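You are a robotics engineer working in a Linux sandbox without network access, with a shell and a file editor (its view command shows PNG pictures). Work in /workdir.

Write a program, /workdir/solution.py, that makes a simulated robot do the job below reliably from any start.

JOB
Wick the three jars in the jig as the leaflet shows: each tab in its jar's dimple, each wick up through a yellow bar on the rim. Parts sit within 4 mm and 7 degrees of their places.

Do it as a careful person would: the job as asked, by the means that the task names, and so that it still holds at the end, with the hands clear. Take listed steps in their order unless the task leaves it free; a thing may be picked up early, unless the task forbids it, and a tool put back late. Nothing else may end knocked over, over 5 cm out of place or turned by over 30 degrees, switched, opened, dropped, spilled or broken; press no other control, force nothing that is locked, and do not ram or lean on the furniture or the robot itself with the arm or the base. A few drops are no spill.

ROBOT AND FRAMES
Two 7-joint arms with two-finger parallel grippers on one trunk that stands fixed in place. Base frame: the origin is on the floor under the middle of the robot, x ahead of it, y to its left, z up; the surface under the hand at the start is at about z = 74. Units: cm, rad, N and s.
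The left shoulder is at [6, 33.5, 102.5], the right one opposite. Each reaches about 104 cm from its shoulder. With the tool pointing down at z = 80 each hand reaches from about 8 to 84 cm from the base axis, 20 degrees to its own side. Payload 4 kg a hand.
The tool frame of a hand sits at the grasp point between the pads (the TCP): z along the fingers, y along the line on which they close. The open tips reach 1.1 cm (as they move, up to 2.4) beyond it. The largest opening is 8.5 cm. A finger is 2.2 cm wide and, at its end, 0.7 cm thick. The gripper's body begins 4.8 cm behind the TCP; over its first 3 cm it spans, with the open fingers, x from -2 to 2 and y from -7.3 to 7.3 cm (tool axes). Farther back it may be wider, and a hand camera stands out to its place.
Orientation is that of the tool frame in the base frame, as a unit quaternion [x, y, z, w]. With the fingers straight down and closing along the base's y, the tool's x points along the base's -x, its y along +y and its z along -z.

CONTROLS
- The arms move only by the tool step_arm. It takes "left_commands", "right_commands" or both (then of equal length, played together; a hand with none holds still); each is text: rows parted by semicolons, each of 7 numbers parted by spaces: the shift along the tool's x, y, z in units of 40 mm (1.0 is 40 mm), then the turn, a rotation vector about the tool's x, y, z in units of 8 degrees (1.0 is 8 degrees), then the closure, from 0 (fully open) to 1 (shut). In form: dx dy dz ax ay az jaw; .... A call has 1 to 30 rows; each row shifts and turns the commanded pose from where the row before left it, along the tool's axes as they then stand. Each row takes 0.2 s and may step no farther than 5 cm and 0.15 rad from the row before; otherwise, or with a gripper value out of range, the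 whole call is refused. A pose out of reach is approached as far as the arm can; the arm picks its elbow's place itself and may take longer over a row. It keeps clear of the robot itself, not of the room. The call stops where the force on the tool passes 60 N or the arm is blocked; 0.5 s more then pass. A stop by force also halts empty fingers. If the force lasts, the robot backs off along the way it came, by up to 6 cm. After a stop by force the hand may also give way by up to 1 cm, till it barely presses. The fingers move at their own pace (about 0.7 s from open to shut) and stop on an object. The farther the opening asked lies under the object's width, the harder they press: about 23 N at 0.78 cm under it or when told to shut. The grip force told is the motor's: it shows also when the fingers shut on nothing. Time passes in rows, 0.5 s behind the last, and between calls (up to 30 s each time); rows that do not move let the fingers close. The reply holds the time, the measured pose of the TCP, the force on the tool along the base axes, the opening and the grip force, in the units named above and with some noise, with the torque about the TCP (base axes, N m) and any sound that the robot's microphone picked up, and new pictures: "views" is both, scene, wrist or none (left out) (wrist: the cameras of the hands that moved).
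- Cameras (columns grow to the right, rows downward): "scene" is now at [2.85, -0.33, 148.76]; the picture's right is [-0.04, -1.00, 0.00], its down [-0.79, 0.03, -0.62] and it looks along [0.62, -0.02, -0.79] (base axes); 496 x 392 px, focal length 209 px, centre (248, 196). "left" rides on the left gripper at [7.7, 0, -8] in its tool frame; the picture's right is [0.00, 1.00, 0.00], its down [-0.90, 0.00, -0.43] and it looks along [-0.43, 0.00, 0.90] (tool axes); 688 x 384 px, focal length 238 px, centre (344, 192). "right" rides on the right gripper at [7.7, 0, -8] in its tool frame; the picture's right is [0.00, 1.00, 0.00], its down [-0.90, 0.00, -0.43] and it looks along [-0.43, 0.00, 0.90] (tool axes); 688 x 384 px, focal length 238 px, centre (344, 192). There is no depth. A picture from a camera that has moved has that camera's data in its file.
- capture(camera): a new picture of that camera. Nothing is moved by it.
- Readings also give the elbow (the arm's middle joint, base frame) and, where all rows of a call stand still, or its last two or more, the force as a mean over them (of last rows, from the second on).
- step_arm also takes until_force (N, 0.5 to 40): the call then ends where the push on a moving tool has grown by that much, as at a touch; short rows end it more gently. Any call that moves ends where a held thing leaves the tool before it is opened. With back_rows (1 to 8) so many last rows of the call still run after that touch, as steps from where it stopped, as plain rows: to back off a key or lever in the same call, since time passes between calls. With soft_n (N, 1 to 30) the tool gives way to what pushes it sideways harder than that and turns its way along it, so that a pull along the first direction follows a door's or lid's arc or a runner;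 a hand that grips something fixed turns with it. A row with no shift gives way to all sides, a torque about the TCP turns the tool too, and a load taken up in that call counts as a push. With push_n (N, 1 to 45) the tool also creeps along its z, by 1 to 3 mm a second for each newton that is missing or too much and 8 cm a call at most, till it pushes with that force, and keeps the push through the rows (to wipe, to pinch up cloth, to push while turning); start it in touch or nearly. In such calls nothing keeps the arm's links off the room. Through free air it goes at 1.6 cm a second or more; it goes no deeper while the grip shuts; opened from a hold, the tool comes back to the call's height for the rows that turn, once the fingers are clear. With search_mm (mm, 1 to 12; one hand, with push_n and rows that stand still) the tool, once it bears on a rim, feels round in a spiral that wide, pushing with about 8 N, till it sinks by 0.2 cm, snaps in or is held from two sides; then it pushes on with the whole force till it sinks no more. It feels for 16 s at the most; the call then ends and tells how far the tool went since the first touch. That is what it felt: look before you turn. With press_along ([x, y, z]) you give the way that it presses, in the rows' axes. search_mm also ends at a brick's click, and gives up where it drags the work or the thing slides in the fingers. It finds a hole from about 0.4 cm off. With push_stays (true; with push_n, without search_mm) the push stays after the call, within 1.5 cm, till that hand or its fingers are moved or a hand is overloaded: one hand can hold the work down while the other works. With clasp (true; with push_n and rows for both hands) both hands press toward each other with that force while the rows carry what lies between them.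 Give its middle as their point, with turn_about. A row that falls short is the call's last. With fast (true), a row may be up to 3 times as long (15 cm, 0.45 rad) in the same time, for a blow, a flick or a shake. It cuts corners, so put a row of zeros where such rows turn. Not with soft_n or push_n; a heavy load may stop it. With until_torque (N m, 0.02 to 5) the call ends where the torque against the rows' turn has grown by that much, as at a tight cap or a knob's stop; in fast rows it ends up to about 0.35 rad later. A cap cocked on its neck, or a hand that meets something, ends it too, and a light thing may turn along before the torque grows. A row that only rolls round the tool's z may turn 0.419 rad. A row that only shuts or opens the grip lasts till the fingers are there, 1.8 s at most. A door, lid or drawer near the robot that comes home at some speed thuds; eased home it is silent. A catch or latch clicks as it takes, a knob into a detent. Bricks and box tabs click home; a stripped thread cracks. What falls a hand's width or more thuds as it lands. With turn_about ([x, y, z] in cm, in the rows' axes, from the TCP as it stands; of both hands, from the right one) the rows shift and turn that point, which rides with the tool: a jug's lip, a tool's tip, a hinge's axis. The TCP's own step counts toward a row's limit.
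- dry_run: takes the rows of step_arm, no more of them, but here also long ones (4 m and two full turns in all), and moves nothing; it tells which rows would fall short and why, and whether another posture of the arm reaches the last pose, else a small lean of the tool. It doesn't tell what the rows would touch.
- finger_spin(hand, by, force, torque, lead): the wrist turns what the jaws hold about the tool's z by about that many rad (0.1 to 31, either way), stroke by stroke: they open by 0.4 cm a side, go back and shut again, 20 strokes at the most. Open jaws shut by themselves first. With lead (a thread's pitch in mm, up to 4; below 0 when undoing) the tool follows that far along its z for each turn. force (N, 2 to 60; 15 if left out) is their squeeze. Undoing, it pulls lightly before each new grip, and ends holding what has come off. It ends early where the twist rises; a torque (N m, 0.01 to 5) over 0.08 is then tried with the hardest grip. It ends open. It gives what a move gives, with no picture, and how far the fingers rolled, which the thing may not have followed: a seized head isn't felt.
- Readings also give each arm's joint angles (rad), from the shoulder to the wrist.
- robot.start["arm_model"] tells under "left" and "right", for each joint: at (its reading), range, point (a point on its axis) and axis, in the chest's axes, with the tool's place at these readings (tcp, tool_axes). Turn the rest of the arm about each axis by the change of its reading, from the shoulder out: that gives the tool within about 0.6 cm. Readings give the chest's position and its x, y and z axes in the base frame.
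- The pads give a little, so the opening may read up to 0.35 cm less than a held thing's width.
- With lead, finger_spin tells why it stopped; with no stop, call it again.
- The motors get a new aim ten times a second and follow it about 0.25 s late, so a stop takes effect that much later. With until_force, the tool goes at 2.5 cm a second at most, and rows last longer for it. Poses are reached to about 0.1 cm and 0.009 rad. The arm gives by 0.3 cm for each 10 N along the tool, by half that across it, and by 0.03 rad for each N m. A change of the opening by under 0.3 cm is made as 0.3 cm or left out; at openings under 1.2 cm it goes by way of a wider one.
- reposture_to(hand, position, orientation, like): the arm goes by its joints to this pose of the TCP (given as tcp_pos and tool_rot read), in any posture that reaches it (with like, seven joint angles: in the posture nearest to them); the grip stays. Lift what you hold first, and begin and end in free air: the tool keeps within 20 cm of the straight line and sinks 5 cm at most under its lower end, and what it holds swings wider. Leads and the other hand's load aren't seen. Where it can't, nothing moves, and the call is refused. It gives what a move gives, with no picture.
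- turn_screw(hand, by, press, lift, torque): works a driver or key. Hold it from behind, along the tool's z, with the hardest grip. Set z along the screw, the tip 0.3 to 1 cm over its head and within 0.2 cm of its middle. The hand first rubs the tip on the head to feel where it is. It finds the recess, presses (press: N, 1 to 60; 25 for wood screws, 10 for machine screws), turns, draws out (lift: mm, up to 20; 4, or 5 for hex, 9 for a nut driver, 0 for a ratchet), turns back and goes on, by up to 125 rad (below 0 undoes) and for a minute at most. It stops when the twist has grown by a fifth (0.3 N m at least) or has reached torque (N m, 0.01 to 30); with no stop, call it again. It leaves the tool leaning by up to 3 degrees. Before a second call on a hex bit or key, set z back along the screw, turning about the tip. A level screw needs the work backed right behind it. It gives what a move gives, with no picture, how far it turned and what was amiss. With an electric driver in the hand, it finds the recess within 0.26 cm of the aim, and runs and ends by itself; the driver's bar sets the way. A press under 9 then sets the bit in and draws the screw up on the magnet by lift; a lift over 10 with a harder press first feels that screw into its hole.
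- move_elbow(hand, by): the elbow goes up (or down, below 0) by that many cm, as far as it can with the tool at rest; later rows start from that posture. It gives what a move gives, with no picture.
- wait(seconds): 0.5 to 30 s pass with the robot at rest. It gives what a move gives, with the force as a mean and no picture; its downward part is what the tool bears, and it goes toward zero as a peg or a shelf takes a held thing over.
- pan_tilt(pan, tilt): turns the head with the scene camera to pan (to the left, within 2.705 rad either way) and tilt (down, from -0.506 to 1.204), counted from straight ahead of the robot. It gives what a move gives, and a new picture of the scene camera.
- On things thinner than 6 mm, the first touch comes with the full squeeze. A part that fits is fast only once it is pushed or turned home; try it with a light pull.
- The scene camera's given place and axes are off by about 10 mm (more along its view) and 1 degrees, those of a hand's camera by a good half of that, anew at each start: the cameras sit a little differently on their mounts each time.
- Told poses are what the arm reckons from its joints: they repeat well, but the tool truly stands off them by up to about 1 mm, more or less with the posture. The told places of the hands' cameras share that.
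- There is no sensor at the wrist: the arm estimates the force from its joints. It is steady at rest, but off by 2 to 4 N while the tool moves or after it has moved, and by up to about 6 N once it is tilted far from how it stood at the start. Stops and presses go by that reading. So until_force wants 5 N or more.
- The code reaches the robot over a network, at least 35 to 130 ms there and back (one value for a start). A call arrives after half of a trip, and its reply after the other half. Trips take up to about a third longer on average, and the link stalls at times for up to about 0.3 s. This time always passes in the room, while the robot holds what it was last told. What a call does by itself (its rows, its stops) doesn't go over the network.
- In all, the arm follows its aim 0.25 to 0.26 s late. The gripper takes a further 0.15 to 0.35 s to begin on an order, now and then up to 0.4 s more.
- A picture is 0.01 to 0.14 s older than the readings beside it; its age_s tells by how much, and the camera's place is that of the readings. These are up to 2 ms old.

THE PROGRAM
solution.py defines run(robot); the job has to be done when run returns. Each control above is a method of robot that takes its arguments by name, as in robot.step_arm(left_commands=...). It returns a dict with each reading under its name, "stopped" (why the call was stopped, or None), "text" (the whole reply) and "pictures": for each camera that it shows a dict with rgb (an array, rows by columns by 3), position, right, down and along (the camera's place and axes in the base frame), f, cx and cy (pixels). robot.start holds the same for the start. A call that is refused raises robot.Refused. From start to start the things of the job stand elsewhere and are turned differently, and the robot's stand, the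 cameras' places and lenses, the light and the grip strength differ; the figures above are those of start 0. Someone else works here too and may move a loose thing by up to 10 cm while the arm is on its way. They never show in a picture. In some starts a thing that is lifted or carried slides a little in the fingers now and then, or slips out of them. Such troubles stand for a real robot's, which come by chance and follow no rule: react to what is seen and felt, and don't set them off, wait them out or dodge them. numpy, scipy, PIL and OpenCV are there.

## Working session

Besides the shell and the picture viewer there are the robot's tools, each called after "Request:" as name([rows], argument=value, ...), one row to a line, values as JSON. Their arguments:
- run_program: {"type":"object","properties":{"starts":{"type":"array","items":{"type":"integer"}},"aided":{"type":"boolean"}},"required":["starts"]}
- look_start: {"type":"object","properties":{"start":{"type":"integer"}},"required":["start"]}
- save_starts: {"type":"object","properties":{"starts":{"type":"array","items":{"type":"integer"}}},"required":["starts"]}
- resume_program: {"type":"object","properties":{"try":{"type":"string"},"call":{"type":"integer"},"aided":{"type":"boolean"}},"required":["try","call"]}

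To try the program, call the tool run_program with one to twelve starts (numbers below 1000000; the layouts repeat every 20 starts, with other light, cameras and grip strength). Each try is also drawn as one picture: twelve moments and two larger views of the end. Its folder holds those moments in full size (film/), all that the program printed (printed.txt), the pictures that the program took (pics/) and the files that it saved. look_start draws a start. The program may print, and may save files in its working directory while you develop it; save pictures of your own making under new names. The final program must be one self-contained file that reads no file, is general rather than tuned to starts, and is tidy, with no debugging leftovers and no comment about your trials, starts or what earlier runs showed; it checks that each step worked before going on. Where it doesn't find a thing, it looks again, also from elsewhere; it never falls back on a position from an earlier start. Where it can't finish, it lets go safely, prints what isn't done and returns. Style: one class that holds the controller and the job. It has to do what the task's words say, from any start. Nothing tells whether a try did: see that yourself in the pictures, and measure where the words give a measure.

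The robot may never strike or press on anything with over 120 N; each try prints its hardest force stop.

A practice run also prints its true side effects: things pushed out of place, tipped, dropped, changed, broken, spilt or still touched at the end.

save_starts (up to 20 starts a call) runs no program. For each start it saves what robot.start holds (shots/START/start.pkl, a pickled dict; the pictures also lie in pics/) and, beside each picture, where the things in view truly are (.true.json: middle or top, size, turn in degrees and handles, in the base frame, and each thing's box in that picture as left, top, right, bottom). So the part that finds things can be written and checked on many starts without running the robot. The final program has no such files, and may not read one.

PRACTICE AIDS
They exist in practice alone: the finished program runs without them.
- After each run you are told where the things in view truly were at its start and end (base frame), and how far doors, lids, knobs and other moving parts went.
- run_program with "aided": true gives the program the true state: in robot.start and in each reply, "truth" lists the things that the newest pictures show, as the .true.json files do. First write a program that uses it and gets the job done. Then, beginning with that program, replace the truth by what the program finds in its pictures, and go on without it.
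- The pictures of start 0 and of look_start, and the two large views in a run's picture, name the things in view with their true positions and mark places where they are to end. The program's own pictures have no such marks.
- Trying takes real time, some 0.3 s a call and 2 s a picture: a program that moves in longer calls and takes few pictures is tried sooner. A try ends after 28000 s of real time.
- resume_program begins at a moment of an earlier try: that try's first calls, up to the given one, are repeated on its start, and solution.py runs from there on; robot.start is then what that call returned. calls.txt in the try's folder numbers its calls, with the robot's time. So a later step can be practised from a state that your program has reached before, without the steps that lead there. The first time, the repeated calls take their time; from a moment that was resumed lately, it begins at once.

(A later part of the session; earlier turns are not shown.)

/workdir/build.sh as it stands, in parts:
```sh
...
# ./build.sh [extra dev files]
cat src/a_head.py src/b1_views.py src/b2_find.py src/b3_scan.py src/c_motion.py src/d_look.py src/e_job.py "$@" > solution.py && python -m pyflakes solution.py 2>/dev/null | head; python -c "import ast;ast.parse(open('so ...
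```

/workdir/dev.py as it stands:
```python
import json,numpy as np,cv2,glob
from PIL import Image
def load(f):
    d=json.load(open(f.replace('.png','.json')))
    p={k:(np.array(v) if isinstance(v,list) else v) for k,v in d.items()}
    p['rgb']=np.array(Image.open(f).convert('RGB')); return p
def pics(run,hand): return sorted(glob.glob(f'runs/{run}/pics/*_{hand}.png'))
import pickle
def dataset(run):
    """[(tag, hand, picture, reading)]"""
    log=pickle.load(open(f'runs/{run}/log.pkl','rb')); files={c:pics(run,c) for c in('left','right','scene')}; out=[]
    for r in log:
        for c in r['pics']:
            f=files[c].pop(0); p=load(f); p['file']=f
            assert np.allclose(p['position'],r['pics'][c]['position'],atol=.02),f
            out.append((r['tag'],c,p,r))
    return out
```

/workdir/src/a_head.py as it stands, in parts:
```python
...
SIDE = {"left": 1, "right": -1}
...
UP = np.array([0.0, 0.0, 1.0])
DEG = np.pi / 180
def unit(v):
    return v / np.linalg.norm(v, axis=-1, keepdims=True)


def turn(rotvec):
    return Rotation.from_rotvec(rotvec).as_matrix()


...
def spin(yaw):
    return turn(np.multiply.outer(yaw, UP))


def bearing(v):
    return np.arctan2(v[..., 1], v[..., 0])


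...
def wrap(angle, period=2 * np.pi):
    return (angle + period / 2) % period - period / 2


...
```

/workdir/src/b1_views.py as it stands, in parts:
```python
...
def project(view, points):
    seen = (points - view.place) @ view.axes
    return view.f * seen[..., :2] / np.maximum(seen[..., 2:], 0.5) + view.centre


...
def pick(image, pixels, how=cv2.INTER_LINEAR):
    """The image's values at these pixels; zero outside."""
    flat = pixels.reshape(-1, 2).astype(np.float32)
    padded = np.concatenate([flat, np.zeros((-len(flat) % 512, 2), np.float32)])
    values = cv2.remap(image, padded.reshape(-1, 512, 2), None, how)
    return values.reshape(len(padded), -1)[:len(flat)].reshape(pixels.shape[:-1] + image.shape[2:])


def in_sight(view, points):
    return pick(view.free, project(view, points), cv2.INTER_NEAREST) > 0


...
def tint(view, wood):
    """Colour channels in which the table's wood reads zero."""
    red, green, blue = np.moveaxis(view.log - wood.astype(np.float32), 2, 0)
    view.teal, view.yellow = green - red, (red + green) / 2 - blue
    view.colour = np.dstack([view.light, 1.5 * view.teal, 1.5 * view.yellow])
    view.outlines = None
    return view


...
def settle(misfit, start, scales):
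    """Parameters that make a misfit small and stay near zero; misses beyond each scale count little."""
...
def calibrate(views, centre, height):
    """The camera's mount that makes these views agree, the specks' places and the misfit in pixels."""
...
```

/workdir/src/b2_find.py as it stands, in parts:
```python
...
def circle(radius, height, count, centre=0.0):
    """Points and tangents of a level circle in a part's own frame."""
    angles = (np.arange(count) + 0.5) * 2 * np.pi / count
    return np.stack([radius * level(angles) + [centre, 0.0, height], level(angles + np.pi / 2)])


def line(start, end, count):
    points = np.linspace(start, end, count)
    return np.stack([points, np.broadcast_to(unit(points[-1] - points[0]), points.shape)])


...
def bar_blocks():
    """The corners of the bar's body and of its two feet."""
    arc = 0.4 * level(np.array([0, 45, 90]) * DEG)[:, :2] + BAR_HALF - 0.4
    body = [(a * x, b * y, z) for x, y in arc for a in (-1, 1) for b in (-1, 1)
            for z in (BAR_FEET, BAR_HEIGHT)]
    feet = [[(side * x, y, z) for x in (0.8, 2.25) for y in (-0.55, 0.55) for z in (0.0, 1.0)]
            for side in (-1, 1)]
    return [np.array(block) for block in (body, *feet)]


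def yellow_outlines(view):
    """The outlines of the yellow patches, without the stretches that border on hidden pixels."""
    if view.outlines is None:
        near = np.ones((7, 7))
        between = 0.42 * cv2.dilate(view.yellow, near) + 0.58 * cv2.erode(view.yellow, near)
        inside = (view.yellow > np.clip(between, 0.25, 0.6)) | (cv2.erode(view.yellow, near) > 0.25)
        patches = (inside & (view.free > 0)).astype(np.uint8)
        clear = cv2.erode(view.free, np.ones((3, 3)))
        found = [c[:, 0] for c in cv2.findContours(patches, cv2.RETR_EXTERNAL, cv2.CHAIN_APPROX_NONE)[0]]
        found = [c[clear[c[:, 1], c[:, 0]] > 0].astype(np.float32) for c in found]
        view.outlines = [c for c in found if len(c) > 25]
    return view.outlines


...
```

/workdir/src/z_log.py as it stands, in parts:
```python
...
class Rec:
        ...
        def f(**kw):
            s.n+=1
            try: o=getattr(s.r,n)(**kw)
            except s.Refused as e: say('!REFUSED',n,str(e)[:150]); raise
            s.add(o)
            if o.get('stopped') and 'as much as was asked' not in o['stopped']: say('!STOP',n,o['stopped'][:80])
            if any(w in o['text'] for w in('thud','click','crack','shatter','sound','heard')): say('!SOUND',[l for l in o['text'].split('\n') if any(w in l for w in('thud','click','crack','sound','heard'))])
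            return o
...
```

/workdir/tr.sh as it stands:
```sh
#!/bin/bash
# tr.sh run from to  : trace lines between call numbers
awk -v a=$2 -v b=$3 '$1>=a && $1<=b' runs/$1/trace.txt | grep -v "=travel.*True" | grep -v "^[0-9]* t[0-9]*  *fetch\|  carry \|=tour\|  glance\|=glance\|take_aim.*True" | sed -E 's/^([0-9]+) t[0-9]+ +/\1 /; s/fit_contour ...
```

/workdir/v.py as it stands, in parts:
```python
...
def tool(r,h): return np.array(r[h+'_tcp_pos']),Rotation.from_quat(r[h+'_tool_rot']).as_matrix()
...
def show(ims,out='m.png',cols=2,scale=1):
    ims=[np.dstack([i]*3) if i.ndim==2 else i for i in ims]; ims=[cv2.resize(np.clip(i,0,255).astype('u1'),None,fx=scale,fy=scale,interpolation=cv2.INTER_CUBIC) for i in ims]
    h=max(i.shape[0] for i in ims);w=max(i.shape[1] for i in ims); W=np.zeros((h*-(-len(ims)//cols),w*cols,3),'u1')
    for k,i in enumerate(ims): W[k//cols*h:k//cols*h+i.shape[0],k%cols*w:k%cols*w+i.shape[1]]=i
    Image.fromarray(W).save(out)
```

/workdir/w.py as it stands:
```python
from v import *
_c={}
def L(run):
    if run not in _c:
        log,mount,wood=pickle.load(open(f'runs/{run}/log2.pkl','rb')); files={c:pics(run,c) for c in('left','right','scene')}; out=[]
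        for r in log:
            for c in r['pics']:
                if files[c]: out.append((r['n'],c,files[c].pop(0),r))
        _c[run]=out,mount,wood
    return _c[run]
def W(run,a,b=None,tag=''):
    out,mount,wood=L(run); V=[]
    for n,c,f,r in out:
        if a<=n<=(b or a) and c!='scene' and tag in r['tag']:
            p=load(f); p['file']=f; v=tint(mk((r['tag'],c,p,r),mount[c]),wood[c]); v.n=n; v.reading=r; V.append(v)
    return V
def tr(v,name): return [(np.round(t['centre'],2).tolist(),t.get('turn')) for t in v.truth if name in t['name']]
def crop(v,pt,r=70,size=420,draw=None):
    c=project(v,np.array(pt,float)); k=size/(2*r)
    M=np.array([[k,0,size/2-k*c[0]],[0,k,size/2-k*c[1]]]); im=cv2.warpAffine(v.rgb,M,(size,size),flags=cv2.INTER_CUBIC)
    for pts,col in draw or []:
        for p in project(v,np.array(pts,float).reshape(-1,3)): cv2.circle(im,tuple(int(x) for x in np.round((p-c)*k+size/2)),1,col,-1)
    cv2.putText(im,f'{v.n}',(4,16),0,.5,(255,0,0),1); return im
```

View /workdir/m.png

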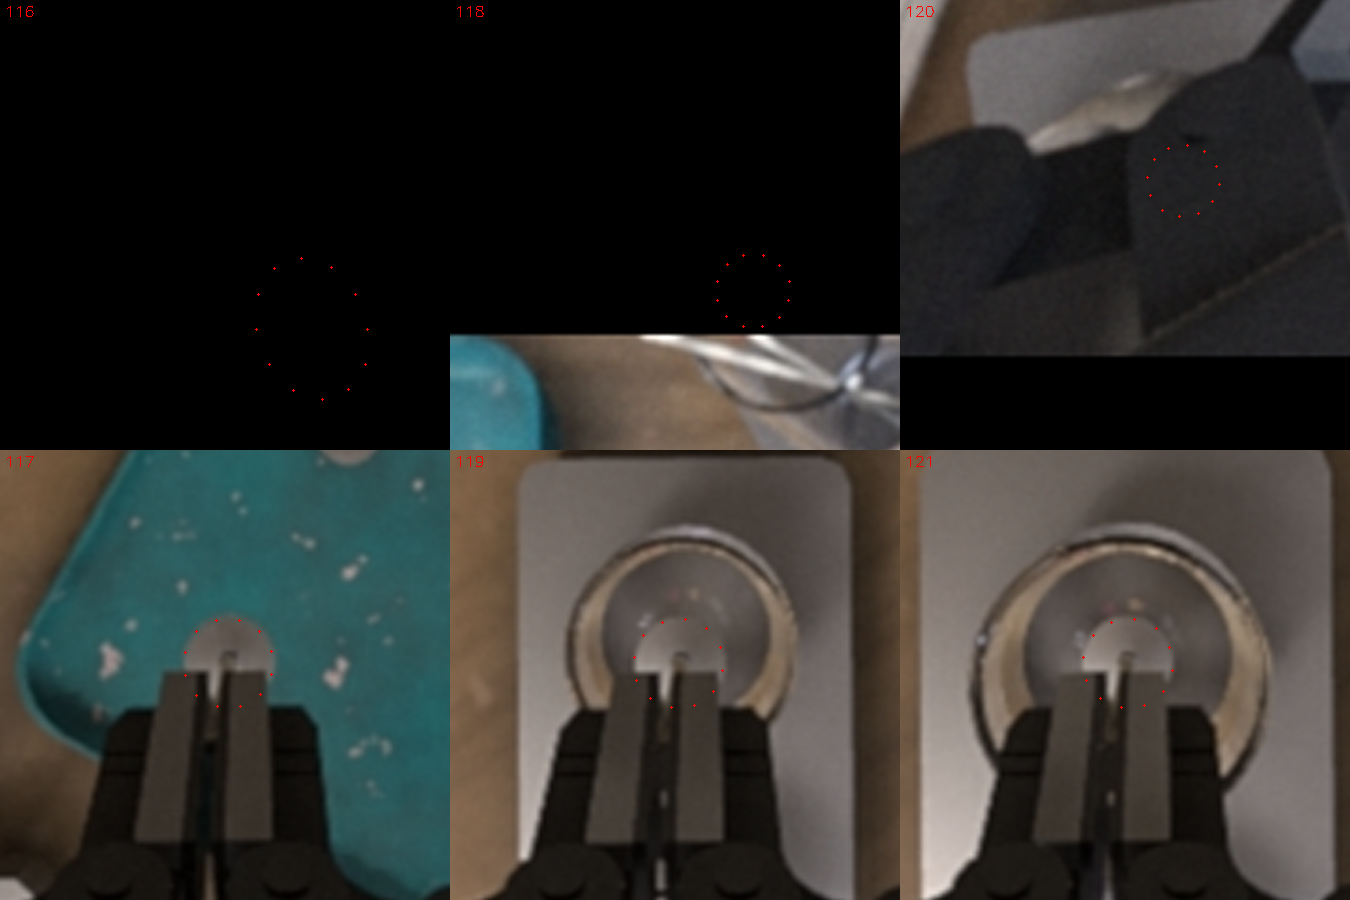

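```bash
cd /workdir && ls runs/009_start17/pics | wc -l; ls runs/009_start17/pics | grep png | sed -n '1,6p;150,153p;300,303p' ; ls runs/009_start17/pics | tail -3; python3 -c "
from w import *
out,_,_=L('009_start17'); print(len(out)); print([(n,f[-14:]) for n,c,f,r in out[:6]])
log=pickle.load(open('runs/009_start17/log2.pkl','rb'))[0]; print(len(log)); print(log[3]['pics'], [k for k in log[3]])
print(json.load(open(out[5][2].replace('.png','.json'))))"; df -h . | tail -1
```

```text
796
000_left.png
000_right.png
000_scene.png
006_right.png
009_right.png
012_right.png
340_right.png
343_right.png
346_right.png
348_right.png
747_right.png
749_right.png
752_right.png
755_right.png
995_right.png
998_right.json
998_right.png
398
[(0, '/000_scene.png'), (0, '/000_right.png'), (0, 's/000_left.png'), (4, '/006_right.png'), (7, '/009_right.png'), (9, '/012_right.png')]
396
{'right': {'position': array([ 65.22, -10.3 , 102.  ]), 'right': array([-0.9394, -0.3428, -0.003 ]), 'down': array([-0.3428,  0.9393,  0.0099]), 'along': array([-5.00e-04,  1.03e-02, -1.00e+00]), 'f': 238.2, 'cx': 344.0, 'cy': 192.0, 'age_s': 0.033}} ['stopped', 'time', 'left_tcp_pos', 'left_tool_rot', 'left_ft_force', 'left_mean force', 'left_torque', 'left_finger_gap', 'left_grasp_force', 'left_joint angles', 'left_elbow', 'right_tcp_pos', 'right_tool_rot', 'right_ft_force', 'right_mean force', 'right_torque', 'right_finger_gap', 'right_grasp_force', 'right_joint angles', 'right_elbow', "right joints allow a turn about the tool's z of", 'chest position', 'chest axes', 'head pan, tilt', 'truth', 'tag', 'n', 'pics']
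{'position': [65.22, -10.3, 102.0], 'right': [-0.9394, -0.3428, -0.003], 'down': [-0.3428, 0.9393, 0.0099], 'along': [-0.0005, 0.0103, -1.0], 'f': 238.2, 'cx': 344.0, 'cy': 192.0, 'age_s': 0.033}
/dev/vda        252G  2.3G   79G   3% /
```

```bash
cd /workdir && sed -i "s|def pics(run,hand): return sorted(glob.glob(f'runs/{run}/pics/\*_{hand}.png'))|def pics(run,hand): return sorted(glob.glob(f'runs/{run}/pics/*_{hand}.png'),key=lambda f:int(f.split('/')[-1].split('_')[0]))|" dev.py && python3 - <<'E'
from w import *
ims=[]
for run,ns in (('009_start17',(116,118,120)),):
  for n in ns:
    v=W(run,n)[0]; t=min([t for t in v.truth if 'tabbed' in t['name']],key=lambda t:np.linalg.norm(t['centre']-v.tool[0]))
    foot=np.array(t['centre'])-4.3*UP
    ims.append(crop(v,foot+UP*2,60,450,[(foot+circle(1,.1,12)[0],(255,0,0))]))
for run,n,pt in (('009_start13',201,(72.4,2.9,82)),('009_start13',220,(72.4,2.9,82)),('009_start6',255,(51.2,-1.7,85))):
    v=W(run,n)[0]; ims.append(crop(v,pt,130 if n!=220 else 70,450)); print(n,tr(v,'bar'),tr(v,'wick'))
show(ims,'m.png',3)
E
./tr.sh 009_start13 172 198;  ./tr.sh 009_start6 228 255
```

```text
201 [([72.4, 2.5, 82.5], None), ([56.2, -20.0, 75.1], None), ([58.5, -26.8, 75.1], None)] [([72.4, 2.7, 80.2], None), ([64.2, 0.5, 80.1], None), ([56.2, -1.8, 80.1], None), ([89.8, 8.0, 87.3], None), ([62.8, -22.0, 74.6], None)]
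220 [([72.4, 2.3, 81.6], None), ([56.2, -20.0, 75.1], None), ([58.5, -26.8, 75.1], None)] [([72.4, 2.5, 80.2], None), ([64.2, 0.5, 80.1], None), ([56.2, -1.8, 80.1], None), ([89.8, 8.0, 87.3], None), ([62.8, -22.0, 74.6], None)]
255 [([64.5, 8.9, 81.3], None), ([57.7, 3.7, 81.3], None), ([51.8, -2.5, 85.9], None)] [([64.6, 8.9, 80.1], None), ([57.7, 3.7, 80.1], None), ([51.3, -1.7, 80.1], None), ([57.8, -27.0, 74.6], None), ([85.1, 1.6, 87.3], None)]
177 =fc ([64.45 0.53 74.00] <t0.0y16.2> 0.68)
177 =fc ([56.29 -1.94 75.20] <t0.2y-74.0> 0.63)
177 =fc ([56.27 -1.85 75.80] <t0.4y0.0> 0.60)
177 =wick_is_seated slot-1 True
177 tackle bar slot1
177 =plan_seating right bar[56.21 -20.03 74.40]t0y2 slot1 None
177 =plan_seating right bar[45.69 -15.50 74.00]t0y-55 slot1 plan(w7.4 A35 l15 B16 l15 to[72.46 2.71 80.50] c0.3/1.8)
179 =fit_bar ([45.68 -15.56 74.00] <t0.0y-54.3> 0.89)
181 =fit_bar ([45.72 -15.48 74.00] <t0.0y-54.1> 0.88)
183 =fit_bar ([45.77 -15.40 74.00] <t0.0y-52.8> 0.57)
185 =fetch True
187 =fit_bar ([45.51 -14.79 85.40] <t0.0y-45.3> 0.35)
188 lower_into slot1
189 =fit_bar ([72.30 2.90 85.40] <t0.0y-75.4> 0.78)
189 =fc ([64.44 0.56 74.00] <t0.0y16.2> 0.69)
190 bring [72.44 2.74 85.10] -> [72.44 2.74 85.10] 6 True
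191 =fit_bar ([72.40 3.05 85.10] <t0.0y-73.8> 0.80)
191 =fc ([64.45 0.59 74.00] <t0.0y16.2> 0.69)
192 bring [72.46 2.77 81.80] -> [72.51 3.01 84.01] 6 True
193 =fit_bar ([72.44 2.91 84.01] <t0.4y-73.7> 0.79)
193 =fc ([64.45 0.57 74.00] <t0.0y16.2> 0.71)
194 bring [72.46 2.76 84.01] -> [72.46 2.76 84.01]  True
195 bring [72.46 2.76 79.50] -> [72.49 2.73 84.02] 5 True
196 bring [72.49 2.73 84.82] -> [72.49 2.73 84.82]  True
197 =fit_bar ([72.47 2.80 84.82] <t0.5y-73.8> 0.81)
197 =fc ([64.47 0.57 74.00] <t0.0y16.2> 0.69)
198 bring [72.42 2.95 84.82] -> [72.42 2.95 84.82]  True
229 =fit_bar ([53.88 -33.57 74.43] <t0.0y6.6> 0.90)
231 =fit_bar ([53.89 -33.45 74.43] <t0.0y6.4> 0.91)
233 =fit_bar ([53.85 -33.48 74.43] <t0.0y6.6> 0.92)
235 =fetch True
237 =fit_bar ([53.88 -33.45 85.43] <t0.0y6.4> 0.99)
238 lower_into slot-1
239 =fit_bar ([51.02 -1.19 85.43] <t0.0y-51.3> 0.63)
239 =fc ([57.90 3.64 74.03] <t0.0y38.2> 0.52)
240 bring [51.30 -1.72 85.13] -> [51.30 -1.72 85.13] 6 True
241 =fit_bar ([51.20 -1.63 85.13] <t0.0y-51.9> 0.64)
241 =fc ([57.94 3.67 74.03] <t0.0y38.2> 0.52)
242 bring [51.34 -1.69 81.83] -> [51.28 -1.58 84.03] 6 True
243 =fit_bar ([51.28 -1.55 84.03] <t0.2y-51.7> 0.61)
243 =fc ([57.94 3.68 74.03] <t0.0y38.3> 0.51)
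244 bring [51.35 -1.69 84.03] -> [51.35 -1.69 84.03]  True
245 bring [51.35 -1.69 79.53] -> [51.32 -1.66 84.02] 5 True
246 bring [51.32 -1.66 84.82] -> [51.32 -1.66 84.82]  True
247 =fit_bar ([51.34 -1.76 84.82] <t0.3y-51.0> 0.55)
247 =fc ([57.93 3.67 74.03] <t0.0y38.2> 0.52)
248 bring [51.20 -1.53 84.82] -> [51.20 -1.53 84.82]  True
249 bring [51.20 -1.53 79.53] -> [51.25 -1.53 84.00] 5 True
250 bring [51.25 -1.53 84.80] -> [51.25 -1.53 84.80]  True
251 =fit_bar ([51.20 -1.53 84.80] <t0.2y-52.0> 0.56)
251 =fc ([57.90 3.64 74.03] <t0.0y38.2> 0.52)
252 bring [51.42 -1.87 84.80] -> [51.42 -1.87 84.80]  True
253 bring [51.42 -1.87 79.53] -> [51.40 -1.89 84.52] 5 True
254 bring [51.40 -1.89 85.32] -> [51.40 -1.89 85.32]  True
255 =fit_bar ([51.41 -1.81 85.32] <t0.5y-52.3> 0.61)
255 =fc ([57.78 3.55 74.03] <t0.0y38.2> 0.53)
```

View /workdir/m.png

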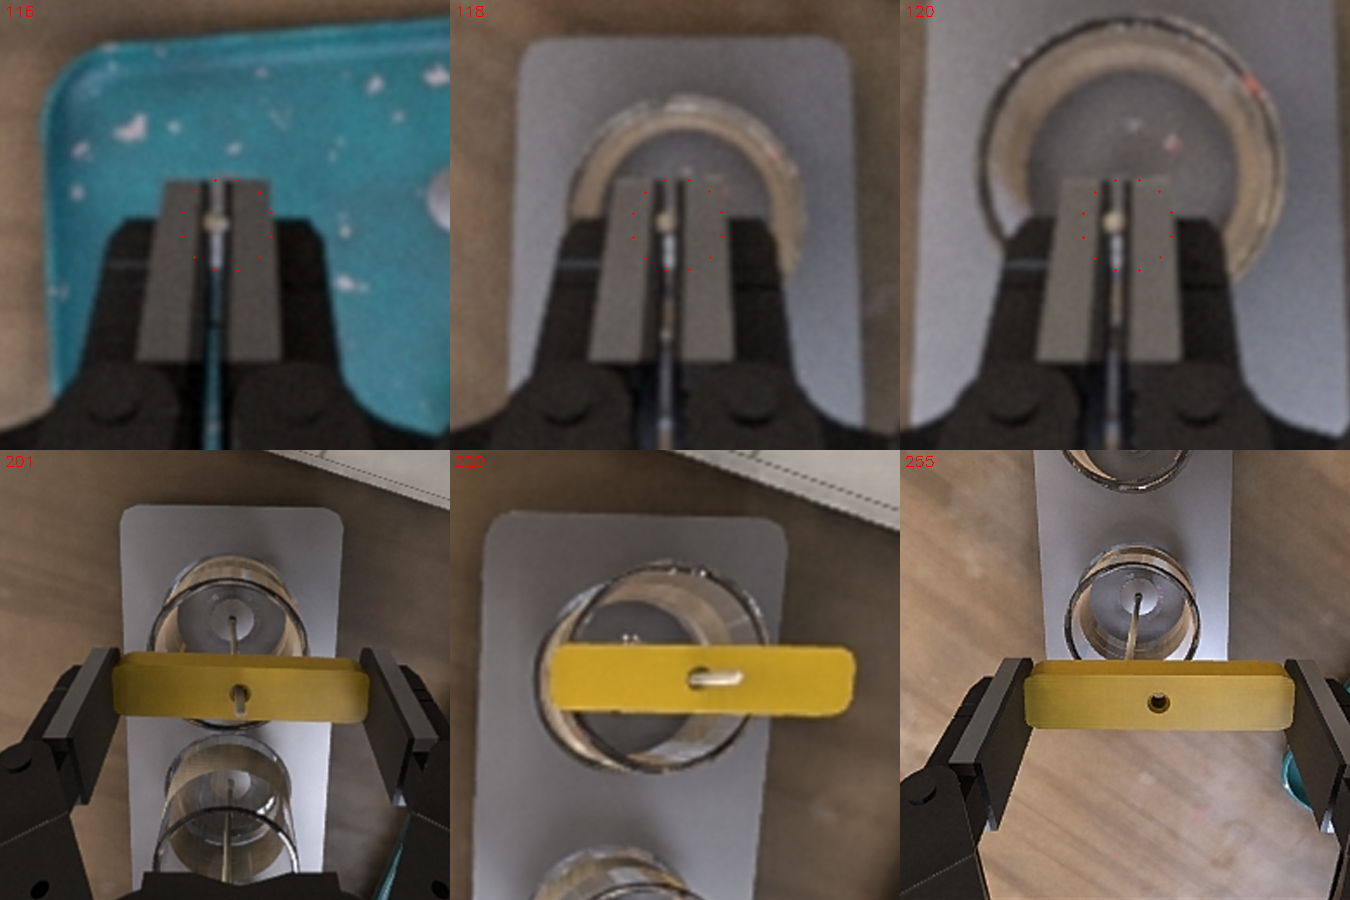

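```bash
cd /workdir && cat > q.py <<'E'
from w import *
ims=[]
for run,n,pt,yaw in (('009_start6',289,(41.43,-8.64,74.06),-52),('009_start13',183,(45.7,-15.5,74),-54),('009_start13',187,(45.7,-15.5,85.4),-54),('009_start6',255,(51.8,-2.5,85.2),-52),('009_start7',16,(58.8,-23.9,74.4),-21),('009_start7',10,(58.8,-23.9,74.4),-21)):
    V=W(run,n) or W(run,n-1) or W(run,n+1)
    v=V[0]; px=np.concatenate(yellow_outlines(v)); c=project(v,np.array(pt)+UP); r=130 if n>20 else 50; k=450/(2*r)
    im=crop(v,np.array(pt)+UP,r,450)
    for p in px: cv2.circle(im,tuple(int(x) for x in np.round((p-c)*k+225)),1,(255,0,0),-1)
    for b in bar_blocks():
        h=cv2.convexHull(((project(v,np.array(pt)+b@spin(yaw*DEG).T)-c)*k+225).astype(np.int32)); cv2.polylines(im,[h],True,(0,255,255),1)
    ims.append(im); print(n,tr(v,'bar'))
show(ims,'m.png',3)
E
python3 q.py
```

```text
289 [([64.5, 8.9, 81.3], None), ([57.7, 3.7, 81.3], None), ([41.4, -8.7, 74.7], None)]
183 [([45.6, -15.5, 74.7], None), ([56.2, -20.0, 75.1], None), ([58.5, -26.8, 75.1], None)]
187 [([45.5, -15.5, 86.1], None), ([56.2, -20.0, 75.1], None), ([58.5, -26.8, 75.1], None)]
255 [([64.5, 8.9, 81.3], None), ([57.7, 3.7, 81.3], None), ([51.8, -2.5, 85.9], None)]
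16 [([57.8, -15.8, 75.1], None), ([58.8, -23.9, 75.1], None), ([58.8, -28.2, 75.1], None)]
10 [([57.8, -15.8, 75.1], None), ([58.8, -23.9, 75.1], None), ([58.8, -28.2, 75.1], None)]
```

View /workdir/m.png

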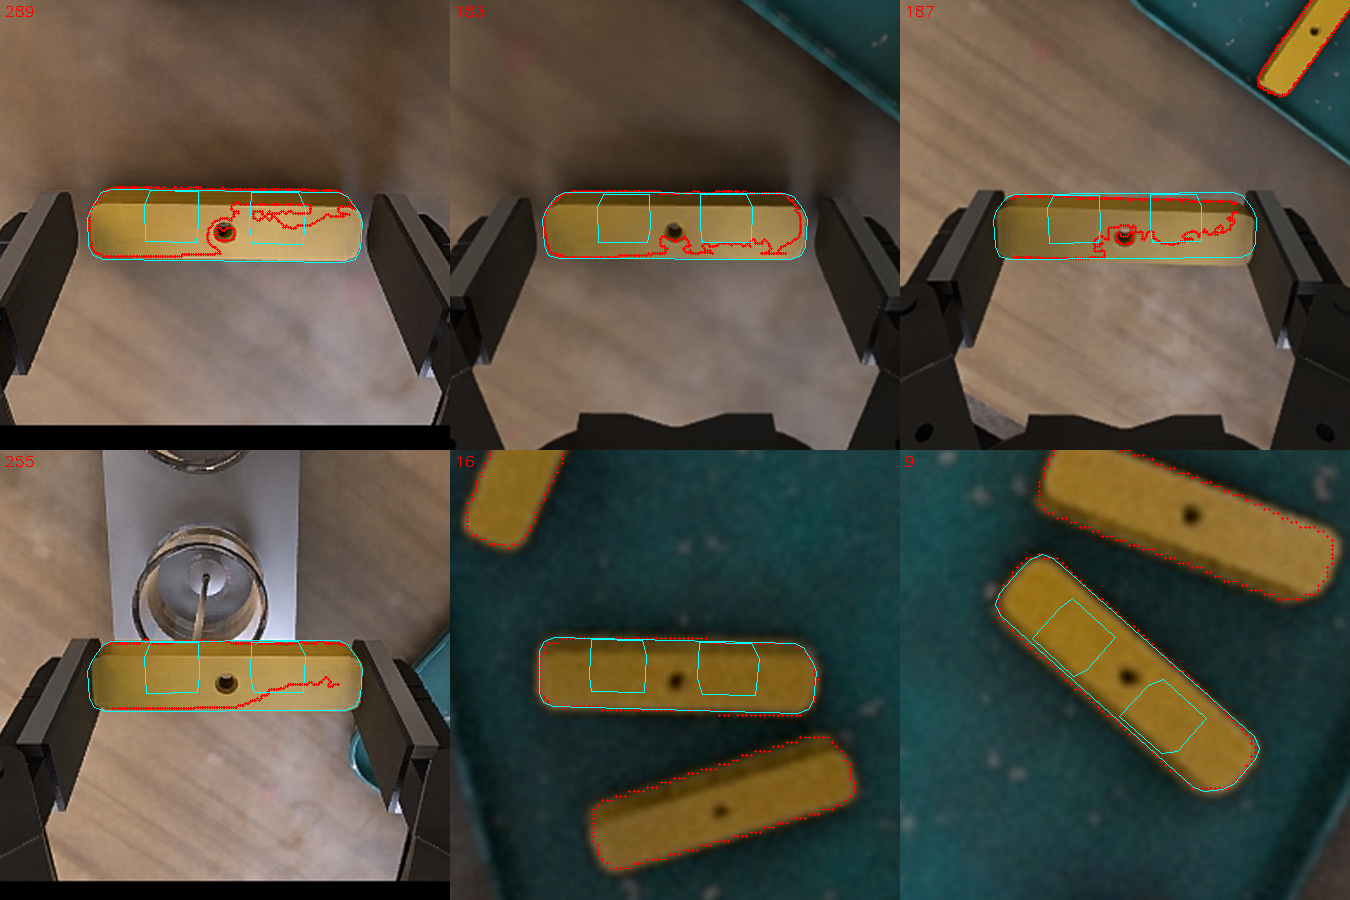

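```bash
cd /workdir && cat > q.py <<'E'
from w import *
import sys
for run in ['008_start1']+['009_start%d'%s for s in (5,6,7,8,13,17)]:
    out,_,_=L(run); last=None; seq=[]
    for n,c,f,r in out:
        if c=='scene': continue
        g=r[c+'_finger_gap']; held=r[c+'_grasp_force']>3
        if not held:
            if 'fetch' in r['tag']: pre=(n,c,r)
            if seq:
                a=np.array([s[1] for s in seq]); d=np.abs(a-a[0]).max(0)
                if d[:3].max()>.22 or d[3]>1.5: print(run,seq[0][2],[(s[0],np.round(s[1],1).tolist()) for i,s in enumerate(seq) if i==0 or np.abs(s[1]-seq[i-1][1])[:3].max()>.17 or abs(s[1][3]-seq[i-1][1][3])>1.5][:7])
            seq=[]; continue
        if not seq:
            p,A=tool(pre[2],c); t=min([t for t in pre[2]['truth'] if t['name'] in('candle jar','tabbed wick','centring bar')],key=lambda t:np.linalg.norm(t['centre']+UP*(4*(t['name'][0]=='t'))-p))
            seq.append((pre[0],np.r_[(t['centre']-p)@A,t['tilt']],t['name']))
        p,A=tool(r,c); ts=[t for t in r['truth'] if t['name']==seq[0][2]]
        if ts:
            t=min(ts,key=lambda t:np.linalg.norm(t['centre']+UP*(4*(t['name'][0]=='t'))-p)); seq.append((n,np.r_[(t['centre']-p)@A,t['tilt']]))
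E
python3 q.py | cut -c1-300; grep -h "STOP\|SOUND" runs/009*/trace.txt | cut -c1-150 | head -20; cat > q2.py <<'E'
from w import *
for run in ['009_start7','009_start6','009_start13']:
  for a,b in ((1,16),(17,33)):
    V=W(run,a,b,'tour'); h=V[1].hand; V=[v for v in V if v.hand==h]
    tray=[t for t in V[1].truth if t['name']==('wick tray' if h=='right' else 'jar tray')][0]['centre']; tray=np.array([*tray[:2],74])
    m,sp,mis=calibrate(V,tray-[4,3*SIDE[h],0],74.4); on=np.linalg.norm(sp-tray,axis=1)<10
    print(run,h,len(V),np.round(m[:3],2),np.round(m[3:]/DEG,2),round(mis,2),len(sp),on.sum(),np.round(np.percentile(sp[on,2],[5,20,35,50,65,80,95]),2),np.round(np.percentile(sp[~on,2],[10,30,50,70]),2))
E
python3 q2.py
```

```text
008_start1 candle jar [(40, [-0.8, -0.0, 1.7, 0.0]), (46, [-1.0, 0.1, 2.0, 2.0])]
009_start5 centring bar [(432, [-0.8, 0.0, 1.9, 0.0])]
009_start7 candle jar [(204, [-1.3, 0.1, 1.9, 0.0]), (224, [-1.4, 0.0, 1.9, 3.0])]
009_start7 candle jar [(350, [-1.3, 0.2, 1.9, 0.0]), (354, [-1.2, 0.0, 1.9, 0.0]), (378, [-1.3, 0.0, 1.9, 3.0])]
009_start7 candle jar [(405, [-1.3, 0.1, 2.1, 0.0])]
009_start7 candle jar [(460, [-1.0, 0.1, 2.0, 0.0])]
009_start7 candle jar [(515, [-1.1, 0.1, 2.0, 0.0]), (543, [-1.2, -0.0, 1.9, 4.0])]
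009_start7 candle jar [(570, [-1.0, 0.1, 2.0, 0.0]), (574, [-1.2, 0.1, 1.9, 0.0])]
009_start7 candle jar [(625, [-1.2, 0.1, 2.0, 0.0])]
009_start7 candle jar [(680, [-1.3, 0.2, 1.9, 0.0])]
009_start7 candle jar [(735, [-1.2, -0.1, 1.9, 0.0])]
009_start13 candle jar [(39, [-1.0, -0.0, 1.7, 0.0]), (45, [-1.0, 0.0, 1.9, 2.0])]
009_start13 candle jar [(63, [-1.0, 0.1, 1.6, 0.0]), (69, [-1.1, -0.0, 1.7, 2.0])]
009_start13 tabbed wick [(160, [-0.9, 0.2, 4.5, 0.0]), (164, [-1.0, -0.0, 4.5, 0.0])]
009_start17 tabbed wick [(248, [-1.5, -0.0, 4.5, 0.0]), (260, [-1.3, -0.0, 4.6, 3.0])]
96 t175   !STOP step_arm stopped in row 10 (left hand): the held thing left the tool; the commanded pose 
363 t858   !STOP step_arm stopped in row 3 (right hand): the held thing left the tool; the commanded pose 
009_start7 right 6 [-0.2  -0.2  -0.46] [-0.11 -0.48 -0.53] 0.18 275 126 [74.36 74.42 74.58 75.2  75.45 75.74 75.88] [73.97 74.36 74.65 74.91]
009_start7 left 6 [-0.32 -0.57 -0.42] [-0.14  0.29  0.21] 0.12 177 59 [74.32 74.34 74.35 74.36 74.37 74.38 74.45] [73.95 74.35 74.43 74.81]
009_start6 right 6 [-0.04 -0.63 -0.29] [-0.13  0.04 -0.18] 0.12 291 123 [74.38 74.42 74.45 74.61 75.49 75.79 75.94] [74.04 74.37 74.52 74.96]
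009_start6 left 6 [-0.38 -0.03  0.02] [ 0.11 -0.3  -0.54] 0.1 253 66 [74.39 74.41 74.43 74.45 74.48 74.54 76.49] [74.02 74.09 74.46 74.72]
009_start13 right 6 [ 0.05 -0.07 -0.78] [ 0.01  0.13 -0.01] 0.12 270 116 [74.38 74.39 74.41 74.46 74.72 75.36 75.79] [74.07 74.4  74.66 75.07]
009_start13 left 6 [ 0.01 -0.25 -0.24] [-0.23 -0.38  0.14] 0.09 221 65 [74.36 74.38 74.39 74.4  74.41 74.43 74.45] [73.96 74.07 74.42 74.71]
```

```bash
cd /workdir && grep -n "plan_seating\|plan_righting\|put_down\|=lower_into" runs/009_start8/trace.txt | cut -c1-200 | tail -32; ./tr.sh 009_start8 222 251
```

```text
57:32 t88  =plan_seating left jar[57.34 32.94 74.40]t0y0 slot1 plan(w5.6 A60 l25 B24 l25 to[61.76 13.04 75.20] c0.0/0.8)
76:49 t120   =lower_into True
83:56 t129  =plan_seating left jar[69.80 38.07 74.40]t0y0 slot0 plan(w5.6 A60 l25 B23 l25 to[53.97 9.53 75.20] c0.0/0.7)
102:73 t156   =lower_into True
109:80 t165  =plan_seating left jar[59.38 44.17 74.40]t0y0 slot-1 plan(w5.6 A90 l25 B24 l25 to[46.15 6.14 75.20] c0.0/0.9)
128:97 t192   =lower_into True
136:105 t207  =plan_seating right wick[68.28 -14.97 74.40]t0y0 slot1 plan(w0.3 A0 l25 B23 l25 to[61.52 12.85 75.80] c0.0/0.7)
157:122 t232   =lower_into True
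165:129 t242  =plan_seating right wick[68.29 -21.99 74.40]t0y0 slot0 plan(w0.3 A-30 l25 B24 l25 to[53.81 9.38 75.80] c0.0/0.6)
186:146 t269   =lower_into True
194:153 t277  =plan_seating right wick[68.28 -29.01 74.40]t0y0 slot-1 plan(w0.3 A-30 l25 B23 l25 to[46.00 6.06 75.80] c0.0/0.7)
215:170 t304   =lower_into True
223:177 t312  =plan_seating right bar[58.99 -18.64 74.40]t0y-137 slot1 plan(w7.4 A-47 l25 B23 l25 to[61.48 12.73 80.50] c0.0/1.0)
252:199 t342   =lower_into True
261:206 t350  =plan_seating right bar[49.69 -24.96 74.80]t90y89 slot0 None
262:206 t350  =plan_seating right bar[58.77 -28.56 74.40]t0y7 slot0 plan(w7.4 A-83 l25 B24 l25 to[53.96 9.57 80.50] c0.5/1.7)
315:244 t399   =lower_into True
374:284 t468  !=plan_righting right bar[54.28 8.85 80.78]t4y112 plan(w7.4 A22 l17 B23 l15 to[45.00 -8.00 74.00] c4.4/5.2)
394:311 t524  =plan_seating right wick[53.99 9.34 75.80]t1y0 slot0 plan(w0.3 A30 l25 B23 l25 to[53.88 9.54 75.80] c0.1/0.6)
462:351 t609  =plan_seating right wick[53.91 9.59 76.02]t1y-105 slot0 plan(w0.3 A15 l25 B23 l25 to[53.81 9.57 75.80] c0.0/0.5)
557:415 t754  =plan_seating right wick[51.86 -31.47 75.35]t90y-90 slot0 None
558:415 t754  =plan_righting right wick[51.86 -31.47 75.35]t90y-90 None
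560:415 t754  =plan_seating right bar[45.13 -8.00 73.94]t0y114 slot-1 plan(w7.4 A24 l15 B24 l15 to[46.10 6.21 80.50] c0.4/1.3)
613:453 t800   =lower_into False
614:453 t800   !put_down
627:471 t841  =plan_seating right bar[37.42 -0.55 74.03]t0y114 slot-1 plan(w7.4 A24 l15 B23 l15 to[46.70 6.48 80.50] c0.4/1.2)
680:509 t886   =lower_into False
681:509 t886   !put_down
695:526 t921  =plan_seating right bar[37.21 -4.71 74.03]t0y114 slot-1 plan(w7.4 A-156 l15 B-157 l15 to[45.98 6.18 80.50] c0.4/1.4)
718:544 t950   =lower_into True
222 =fit_bar ([53.92 9.70 83.94] <t0.6y113.2> 0.67)
222 =fc ([53.91 9.49 74.00] <t0.0y23.5> 0.65)
223 bring [53.96 9.57 83.94] -> [53.96 9.57 83.94]  True
224 bring [53.96 9.57 79.50] -> [53.90 9.51 83.95] 5 True
225 bring [53.90 9.51 84.75] -> [53.90 9.51 84.75]  True
226 =fit_bar ([54.06 9.31 84.75] <t0.1y113.9> 0.67)
226 =fc ([53.92 9.51 74.00] <t0.0y23.5> 0.66)
227 bring [53.89 9.77 84.75] -> [53.89 9.77 84.75]  True
228 bring [53.89 9.77 79.50] -> [53.85 9.78 82.77] 5 True
229 bring [53.85 9.78 83.57] -> [53.85 9.78 83.57]  True
230 =fit_bar ([53.80 10.14 83.57] <t0.1y112.6> 0.70)
230 =fc ([53.91 9.51 74.00] <t0.0y23.5> 0.65)
231 bring [54.04 9.41 83.57] -> [54.04 9.41 83.57]  True
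232 bring [54.04 9.41 79.50] -> [54.14 9.31 81.00] 5 True
233 bring [54.14 9.31 81.80] -> [54.14 9.31 81.80]  True
234 =fit_bar ([53.95 9.42 81.80] <t0.2y114.1> 0.62)
234 =fc ([53.84 9.45 74.00] <t0.0y23.5> 0.66)
235 bring [54.08 9.61 81.80] -> [54.08 9.61 81.80]  True
236 bring [54.08 9.61 79.50] -> [53.96 9.66 81.00] 5 True
237 bring [53.96 9.66 81.80] -> [53.96 9.66 81.80]  True
238 =fit_bar ([54.07 9.52 81.80] <t0.1y113.1> 0.67)
238 =fc ([53.90 9.49 74.00] <t0.0y23.5> 0.65)
239 bring [53.77 9.49 81.80] -> [53.77 9.49 81.80]  True
240 bring [53.77 9.49 79.50] -> [53.82 9.50 81.01] 5 True
241 bring [53.82 9.50 81.81] -> [53.82 9.50 81.81]  True
242 =fit_bar ([53.78 9.69 81.81] <t0.2y113.9> 0.63)
242 =fc ([53.91 9.50 74.00] <t0.0y23.4> 0.63)
243 bring [53.97 9.58 81.81] -> [53.97 9.58 81.81]  True
244 bring [53.97 9.58 79.50] -> [53.96 9.62 81.01] 5 True
244 =lower_into True
251 =fc ([53.83 9.46 74.00] <t0.0y23.5> 0.65)
251 =fc ([53.88 9.51 75.20] <t0.2y-36.4> 0.64)
251 =fit_bar ([54.24 8.87 80.73] <t2.8y112.4> 0.90)
251 =fc ([54.18 8.78 76.03] 0.77)
251 !=bar_is_seated slot0 False
251 tour right [53.83 9.46 75.20] #3
```

```bash
cd /workdir
cp -r src old/src_ctx3a; python3 - <<'E'
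p='src/b2_find.py'; s=open(p).read()
i=s.index("def yellow_outlines(view):")
s=s[:i]+'''def bar_hulls(view, at, axes):
    """Corners and outward normals of the polygons that make up a bar's silhouette."""
    hulls = [cv2.convexHull(project(view, at + block @ axes.T).astype(np.float32))[:, 0]
             for block in BAR_BLOCKS]
    return [(hull, unit(np.roll(hull, -1, 0) - hull)[:, ::-1] * [1, -1]) for hull in hulls]


def beyond(hulls, pixels):
    """How far these pixels lie outside all of the polygons."""
    return np.min([(pixels @ normals.T - (hull * normals).sum(1)).max(1) for hull, normals in hulls], 0)


def yellow_borders(view, at, axes, reach):
    """Where the yellow ends near the visible silhouette of a bar at this pose, and how clearly."""
    hulls, scale = bar_hulls(view, at, axes), view.f / np.linalg.norm(at - view.place)
    pixels, outward = [], []
    for hull, normals in hulls:
        ring = np.concatenate([hull, hull[:1]])
        ends = np.concatenate([[0], np.cumsum(np.linalg.norm(np.diff(ring, axis=0), axis=1))])
        marks = np.arange(0, ends[-1], 0.2 * scale)
        pixels.append(np.stack([np.interp(marks, ends, column) for column in ring.T], 1))
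        outward.append(normals[np.searchsorted(ends, marks, "right") - 1])
    pixels, outward = np.concatenate(pixels), np.concatenate(outward)
    keep = (beyond(hulls, pixels) > -0.1) & (pick(view.free, pixels, cv2.INTER_NEAREST) > 0)
    if not keep.any():
        return np.zeros((0, 2)), np.zeros(0)
    offsets = np.arange(-reach * scale - 2, reach * scale + 2.1, 0.5)
    probes = pixels[keep, None] + offsets[:, None] * outward[keep, None]
    profile = pick(view.yellow, probes)
    step = profile[:, :-6] - profile[:, 6:]
    clarity = step / (np.abs(step) + 0.1) * np.clip(profile[:, :-6] / 0.15, 0, 1)
    best = (clarity + 0.1 * step - 0.1 * np.abs(offsets[3:-3]) / (reach * scale)).argmax(1)
    rows = np.arange(len(best))
    return probes[rows, best + 3], np.maximum(clarity[rows, best], 0)


def fit_bar(views, at, axes, spread):
    """Fit a bar to its yellow borders; `spread` is how far it may shift and turn, by base axis."""
    spread, centre, change = np.array(spread, float), at + axes[:, 2], np.zeros(6)

    def pose(change):
        turned = turn(change[3:] * spread[3:]) @ axes
        return centre + change[:3] * spread[:3] - turned[:, 2], turned

    def misses(change):
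        return np.concatenate([(beyond(bar_hulls(view, *pose(change)), pixels) + BIAS)
                               / (0.8 + 0.04 * view.f / np.linalg.norm(centre - view.place))
                               for view, (pixels, _) in zip(views, borders)])

    for reach, scales in ((0.8, (5.0, 3.0, 2.0)), (0.4, (2.0, 1.0)), (0.25, (1.0, 1.0))):
        borders = [yellow_borders(view, *pose(change), reach) for view in views]
        clarity = np.concatenate([clarity for _, clarity in borders])
        if len(clarity) < 25:
            return at, axes, 0.0
        change = settle(lambda change: misses(change) * clarity, change, scales)
    return (*pose(change), np.mean(np.minimum(clarity / 0.7, 1) * np.exp(-misses(change) ** 2 / 2)))
'''
s=s.replace('''    return [np.array(block) for block in (body, *feet)]
''','''    return [np.array(block) for block in (body, *feet)]


BAR_BLOCKS = bar_blocks()
BIAS = 0.5
''')
open(p,'w').write(s)
p='src/b1_views.py'; s=open(p).read(); s=s.replace("    view.outlines = None\n",""); open(p,'w').write(s)
E
cat > t12.py <<'E'
from w import *
import v as vv, collections
rng=np.random.default_rng(0); R=collections.defaultdict(list); bad=[]
for run,hi in (('008_start1',280),('009_start5',484),('009_start6',330),('009_start8',566),('009_start13',416),('009_start7',17),('009_start17',17)):
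    for n,c,f,r in L(run)[0]:
        if c!='right' or n>hi or ('tour' in r['tag'] and n>17 and n%3): continue
        v=None
        for t in r['truth']:
            if t['name']!='centring bar' or t['tilt']>2: continue
            at=np.array(t['centre'])-.75*UP; A=spin(t['yaw']*DEG); d=np.linalg.norm(at-r['pics'][c]['position'])
            if d>(42 if 'tour' in r['tag'] else 24): continue
            v=v or W(run,n)[0]
            if not in_sight(v,at+line((-2.8,0,1),(2.8,0,1),5)[0]@A.T).all(): continue
            held=r['right_grasp_force']>3 and np.linalg.norm(at-v.tool[0])<4
            a,B,s=fit_bar([v],at+[*rng.normal(0,.25,2),0],spin(rng.normal(0,.05))@A,(1,1,0,0,0,.3))
            e=(a-at)@A; key='held' if held else ('jar' if at[2]>79 else '')+('near' if d<13 else 'mid' if d<24 else 'far')
            R[key].append((e[0],e[1],wrap(bearing(B[:,0])-t['yaw']*DEG)/DEG,s,np.median(beyond(bar_hulls(v,a,B),yellow_borders(v,a,B,.25)[0]))))
            if s<.55 or abs(e[1])>.35 or (abs(e[0])>.35 and not held): bad.append((run[4:],n,key,np.round(R[key][-1][:4],2).tolist()))
for k,a in R.items():
    a=np.array(a); print(k,len(a),'err95',np.round(np.percentile(abs(a[:,:3]),95,0),2),'max',np.round(abs(a[:,:3]).max(0),2),'score',np.round(np.percentile(a[:,3],[0,5,50]),2),'bias',np.round(a[:,4].mean(),2))
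print(len(bad),bad[:14])
E
time python3 t12.py
```

```text
far 155 err95 [0.14 0.16 1.65] max [0.23 0.2  3.96] score [0.35 0.64 0.84] bias 0.1
mid 40 err95 [0.1  0.16 1.17] max [0.16 0.18 1.72] score [0.66 0.73 0.86] bias 0.19
near 15 err95 [0.08 0.11 0.61] max [0.09 0.11 0.69] score [0.6  0.71 0.86] bias 0.17
held 91 err95 [0.16 0.12 0.76] max [0.38 0.18 0.97] score [0.8  0.92 0.95] bias -0.14
jarmid 59 err95 [0.12 0.1  0.92] max [0.16 0.11 1.54] score [0.86 0.89 0.93] bias -0.09
jarfar 22 err95 [0.12 0.09 1.25] max [0.12 0.17 1.95] score [0.85 0.86 0.89] bias -0.02
jarnear 1 err95 [0.06 0.01 0.33] max [0.06 0.01 0.33] score [0.93 0.93 0.93] bias -0.16
4 [('start8', 318, 'far', [-0.0, -0.03, -0.11, 0.53]), ('start17', 7, 'far', [-0.04, -0.08, 1.99, 0.49]), ('start17', 11, 'far', [0.06, -0.06, 0.85, 0.35]), ('start17', 16, 'far', [-0.2, -0.02, 3.96, 0.53])]
real	0m8.328s
user	0m7.546s
sys	0m0.805s
```

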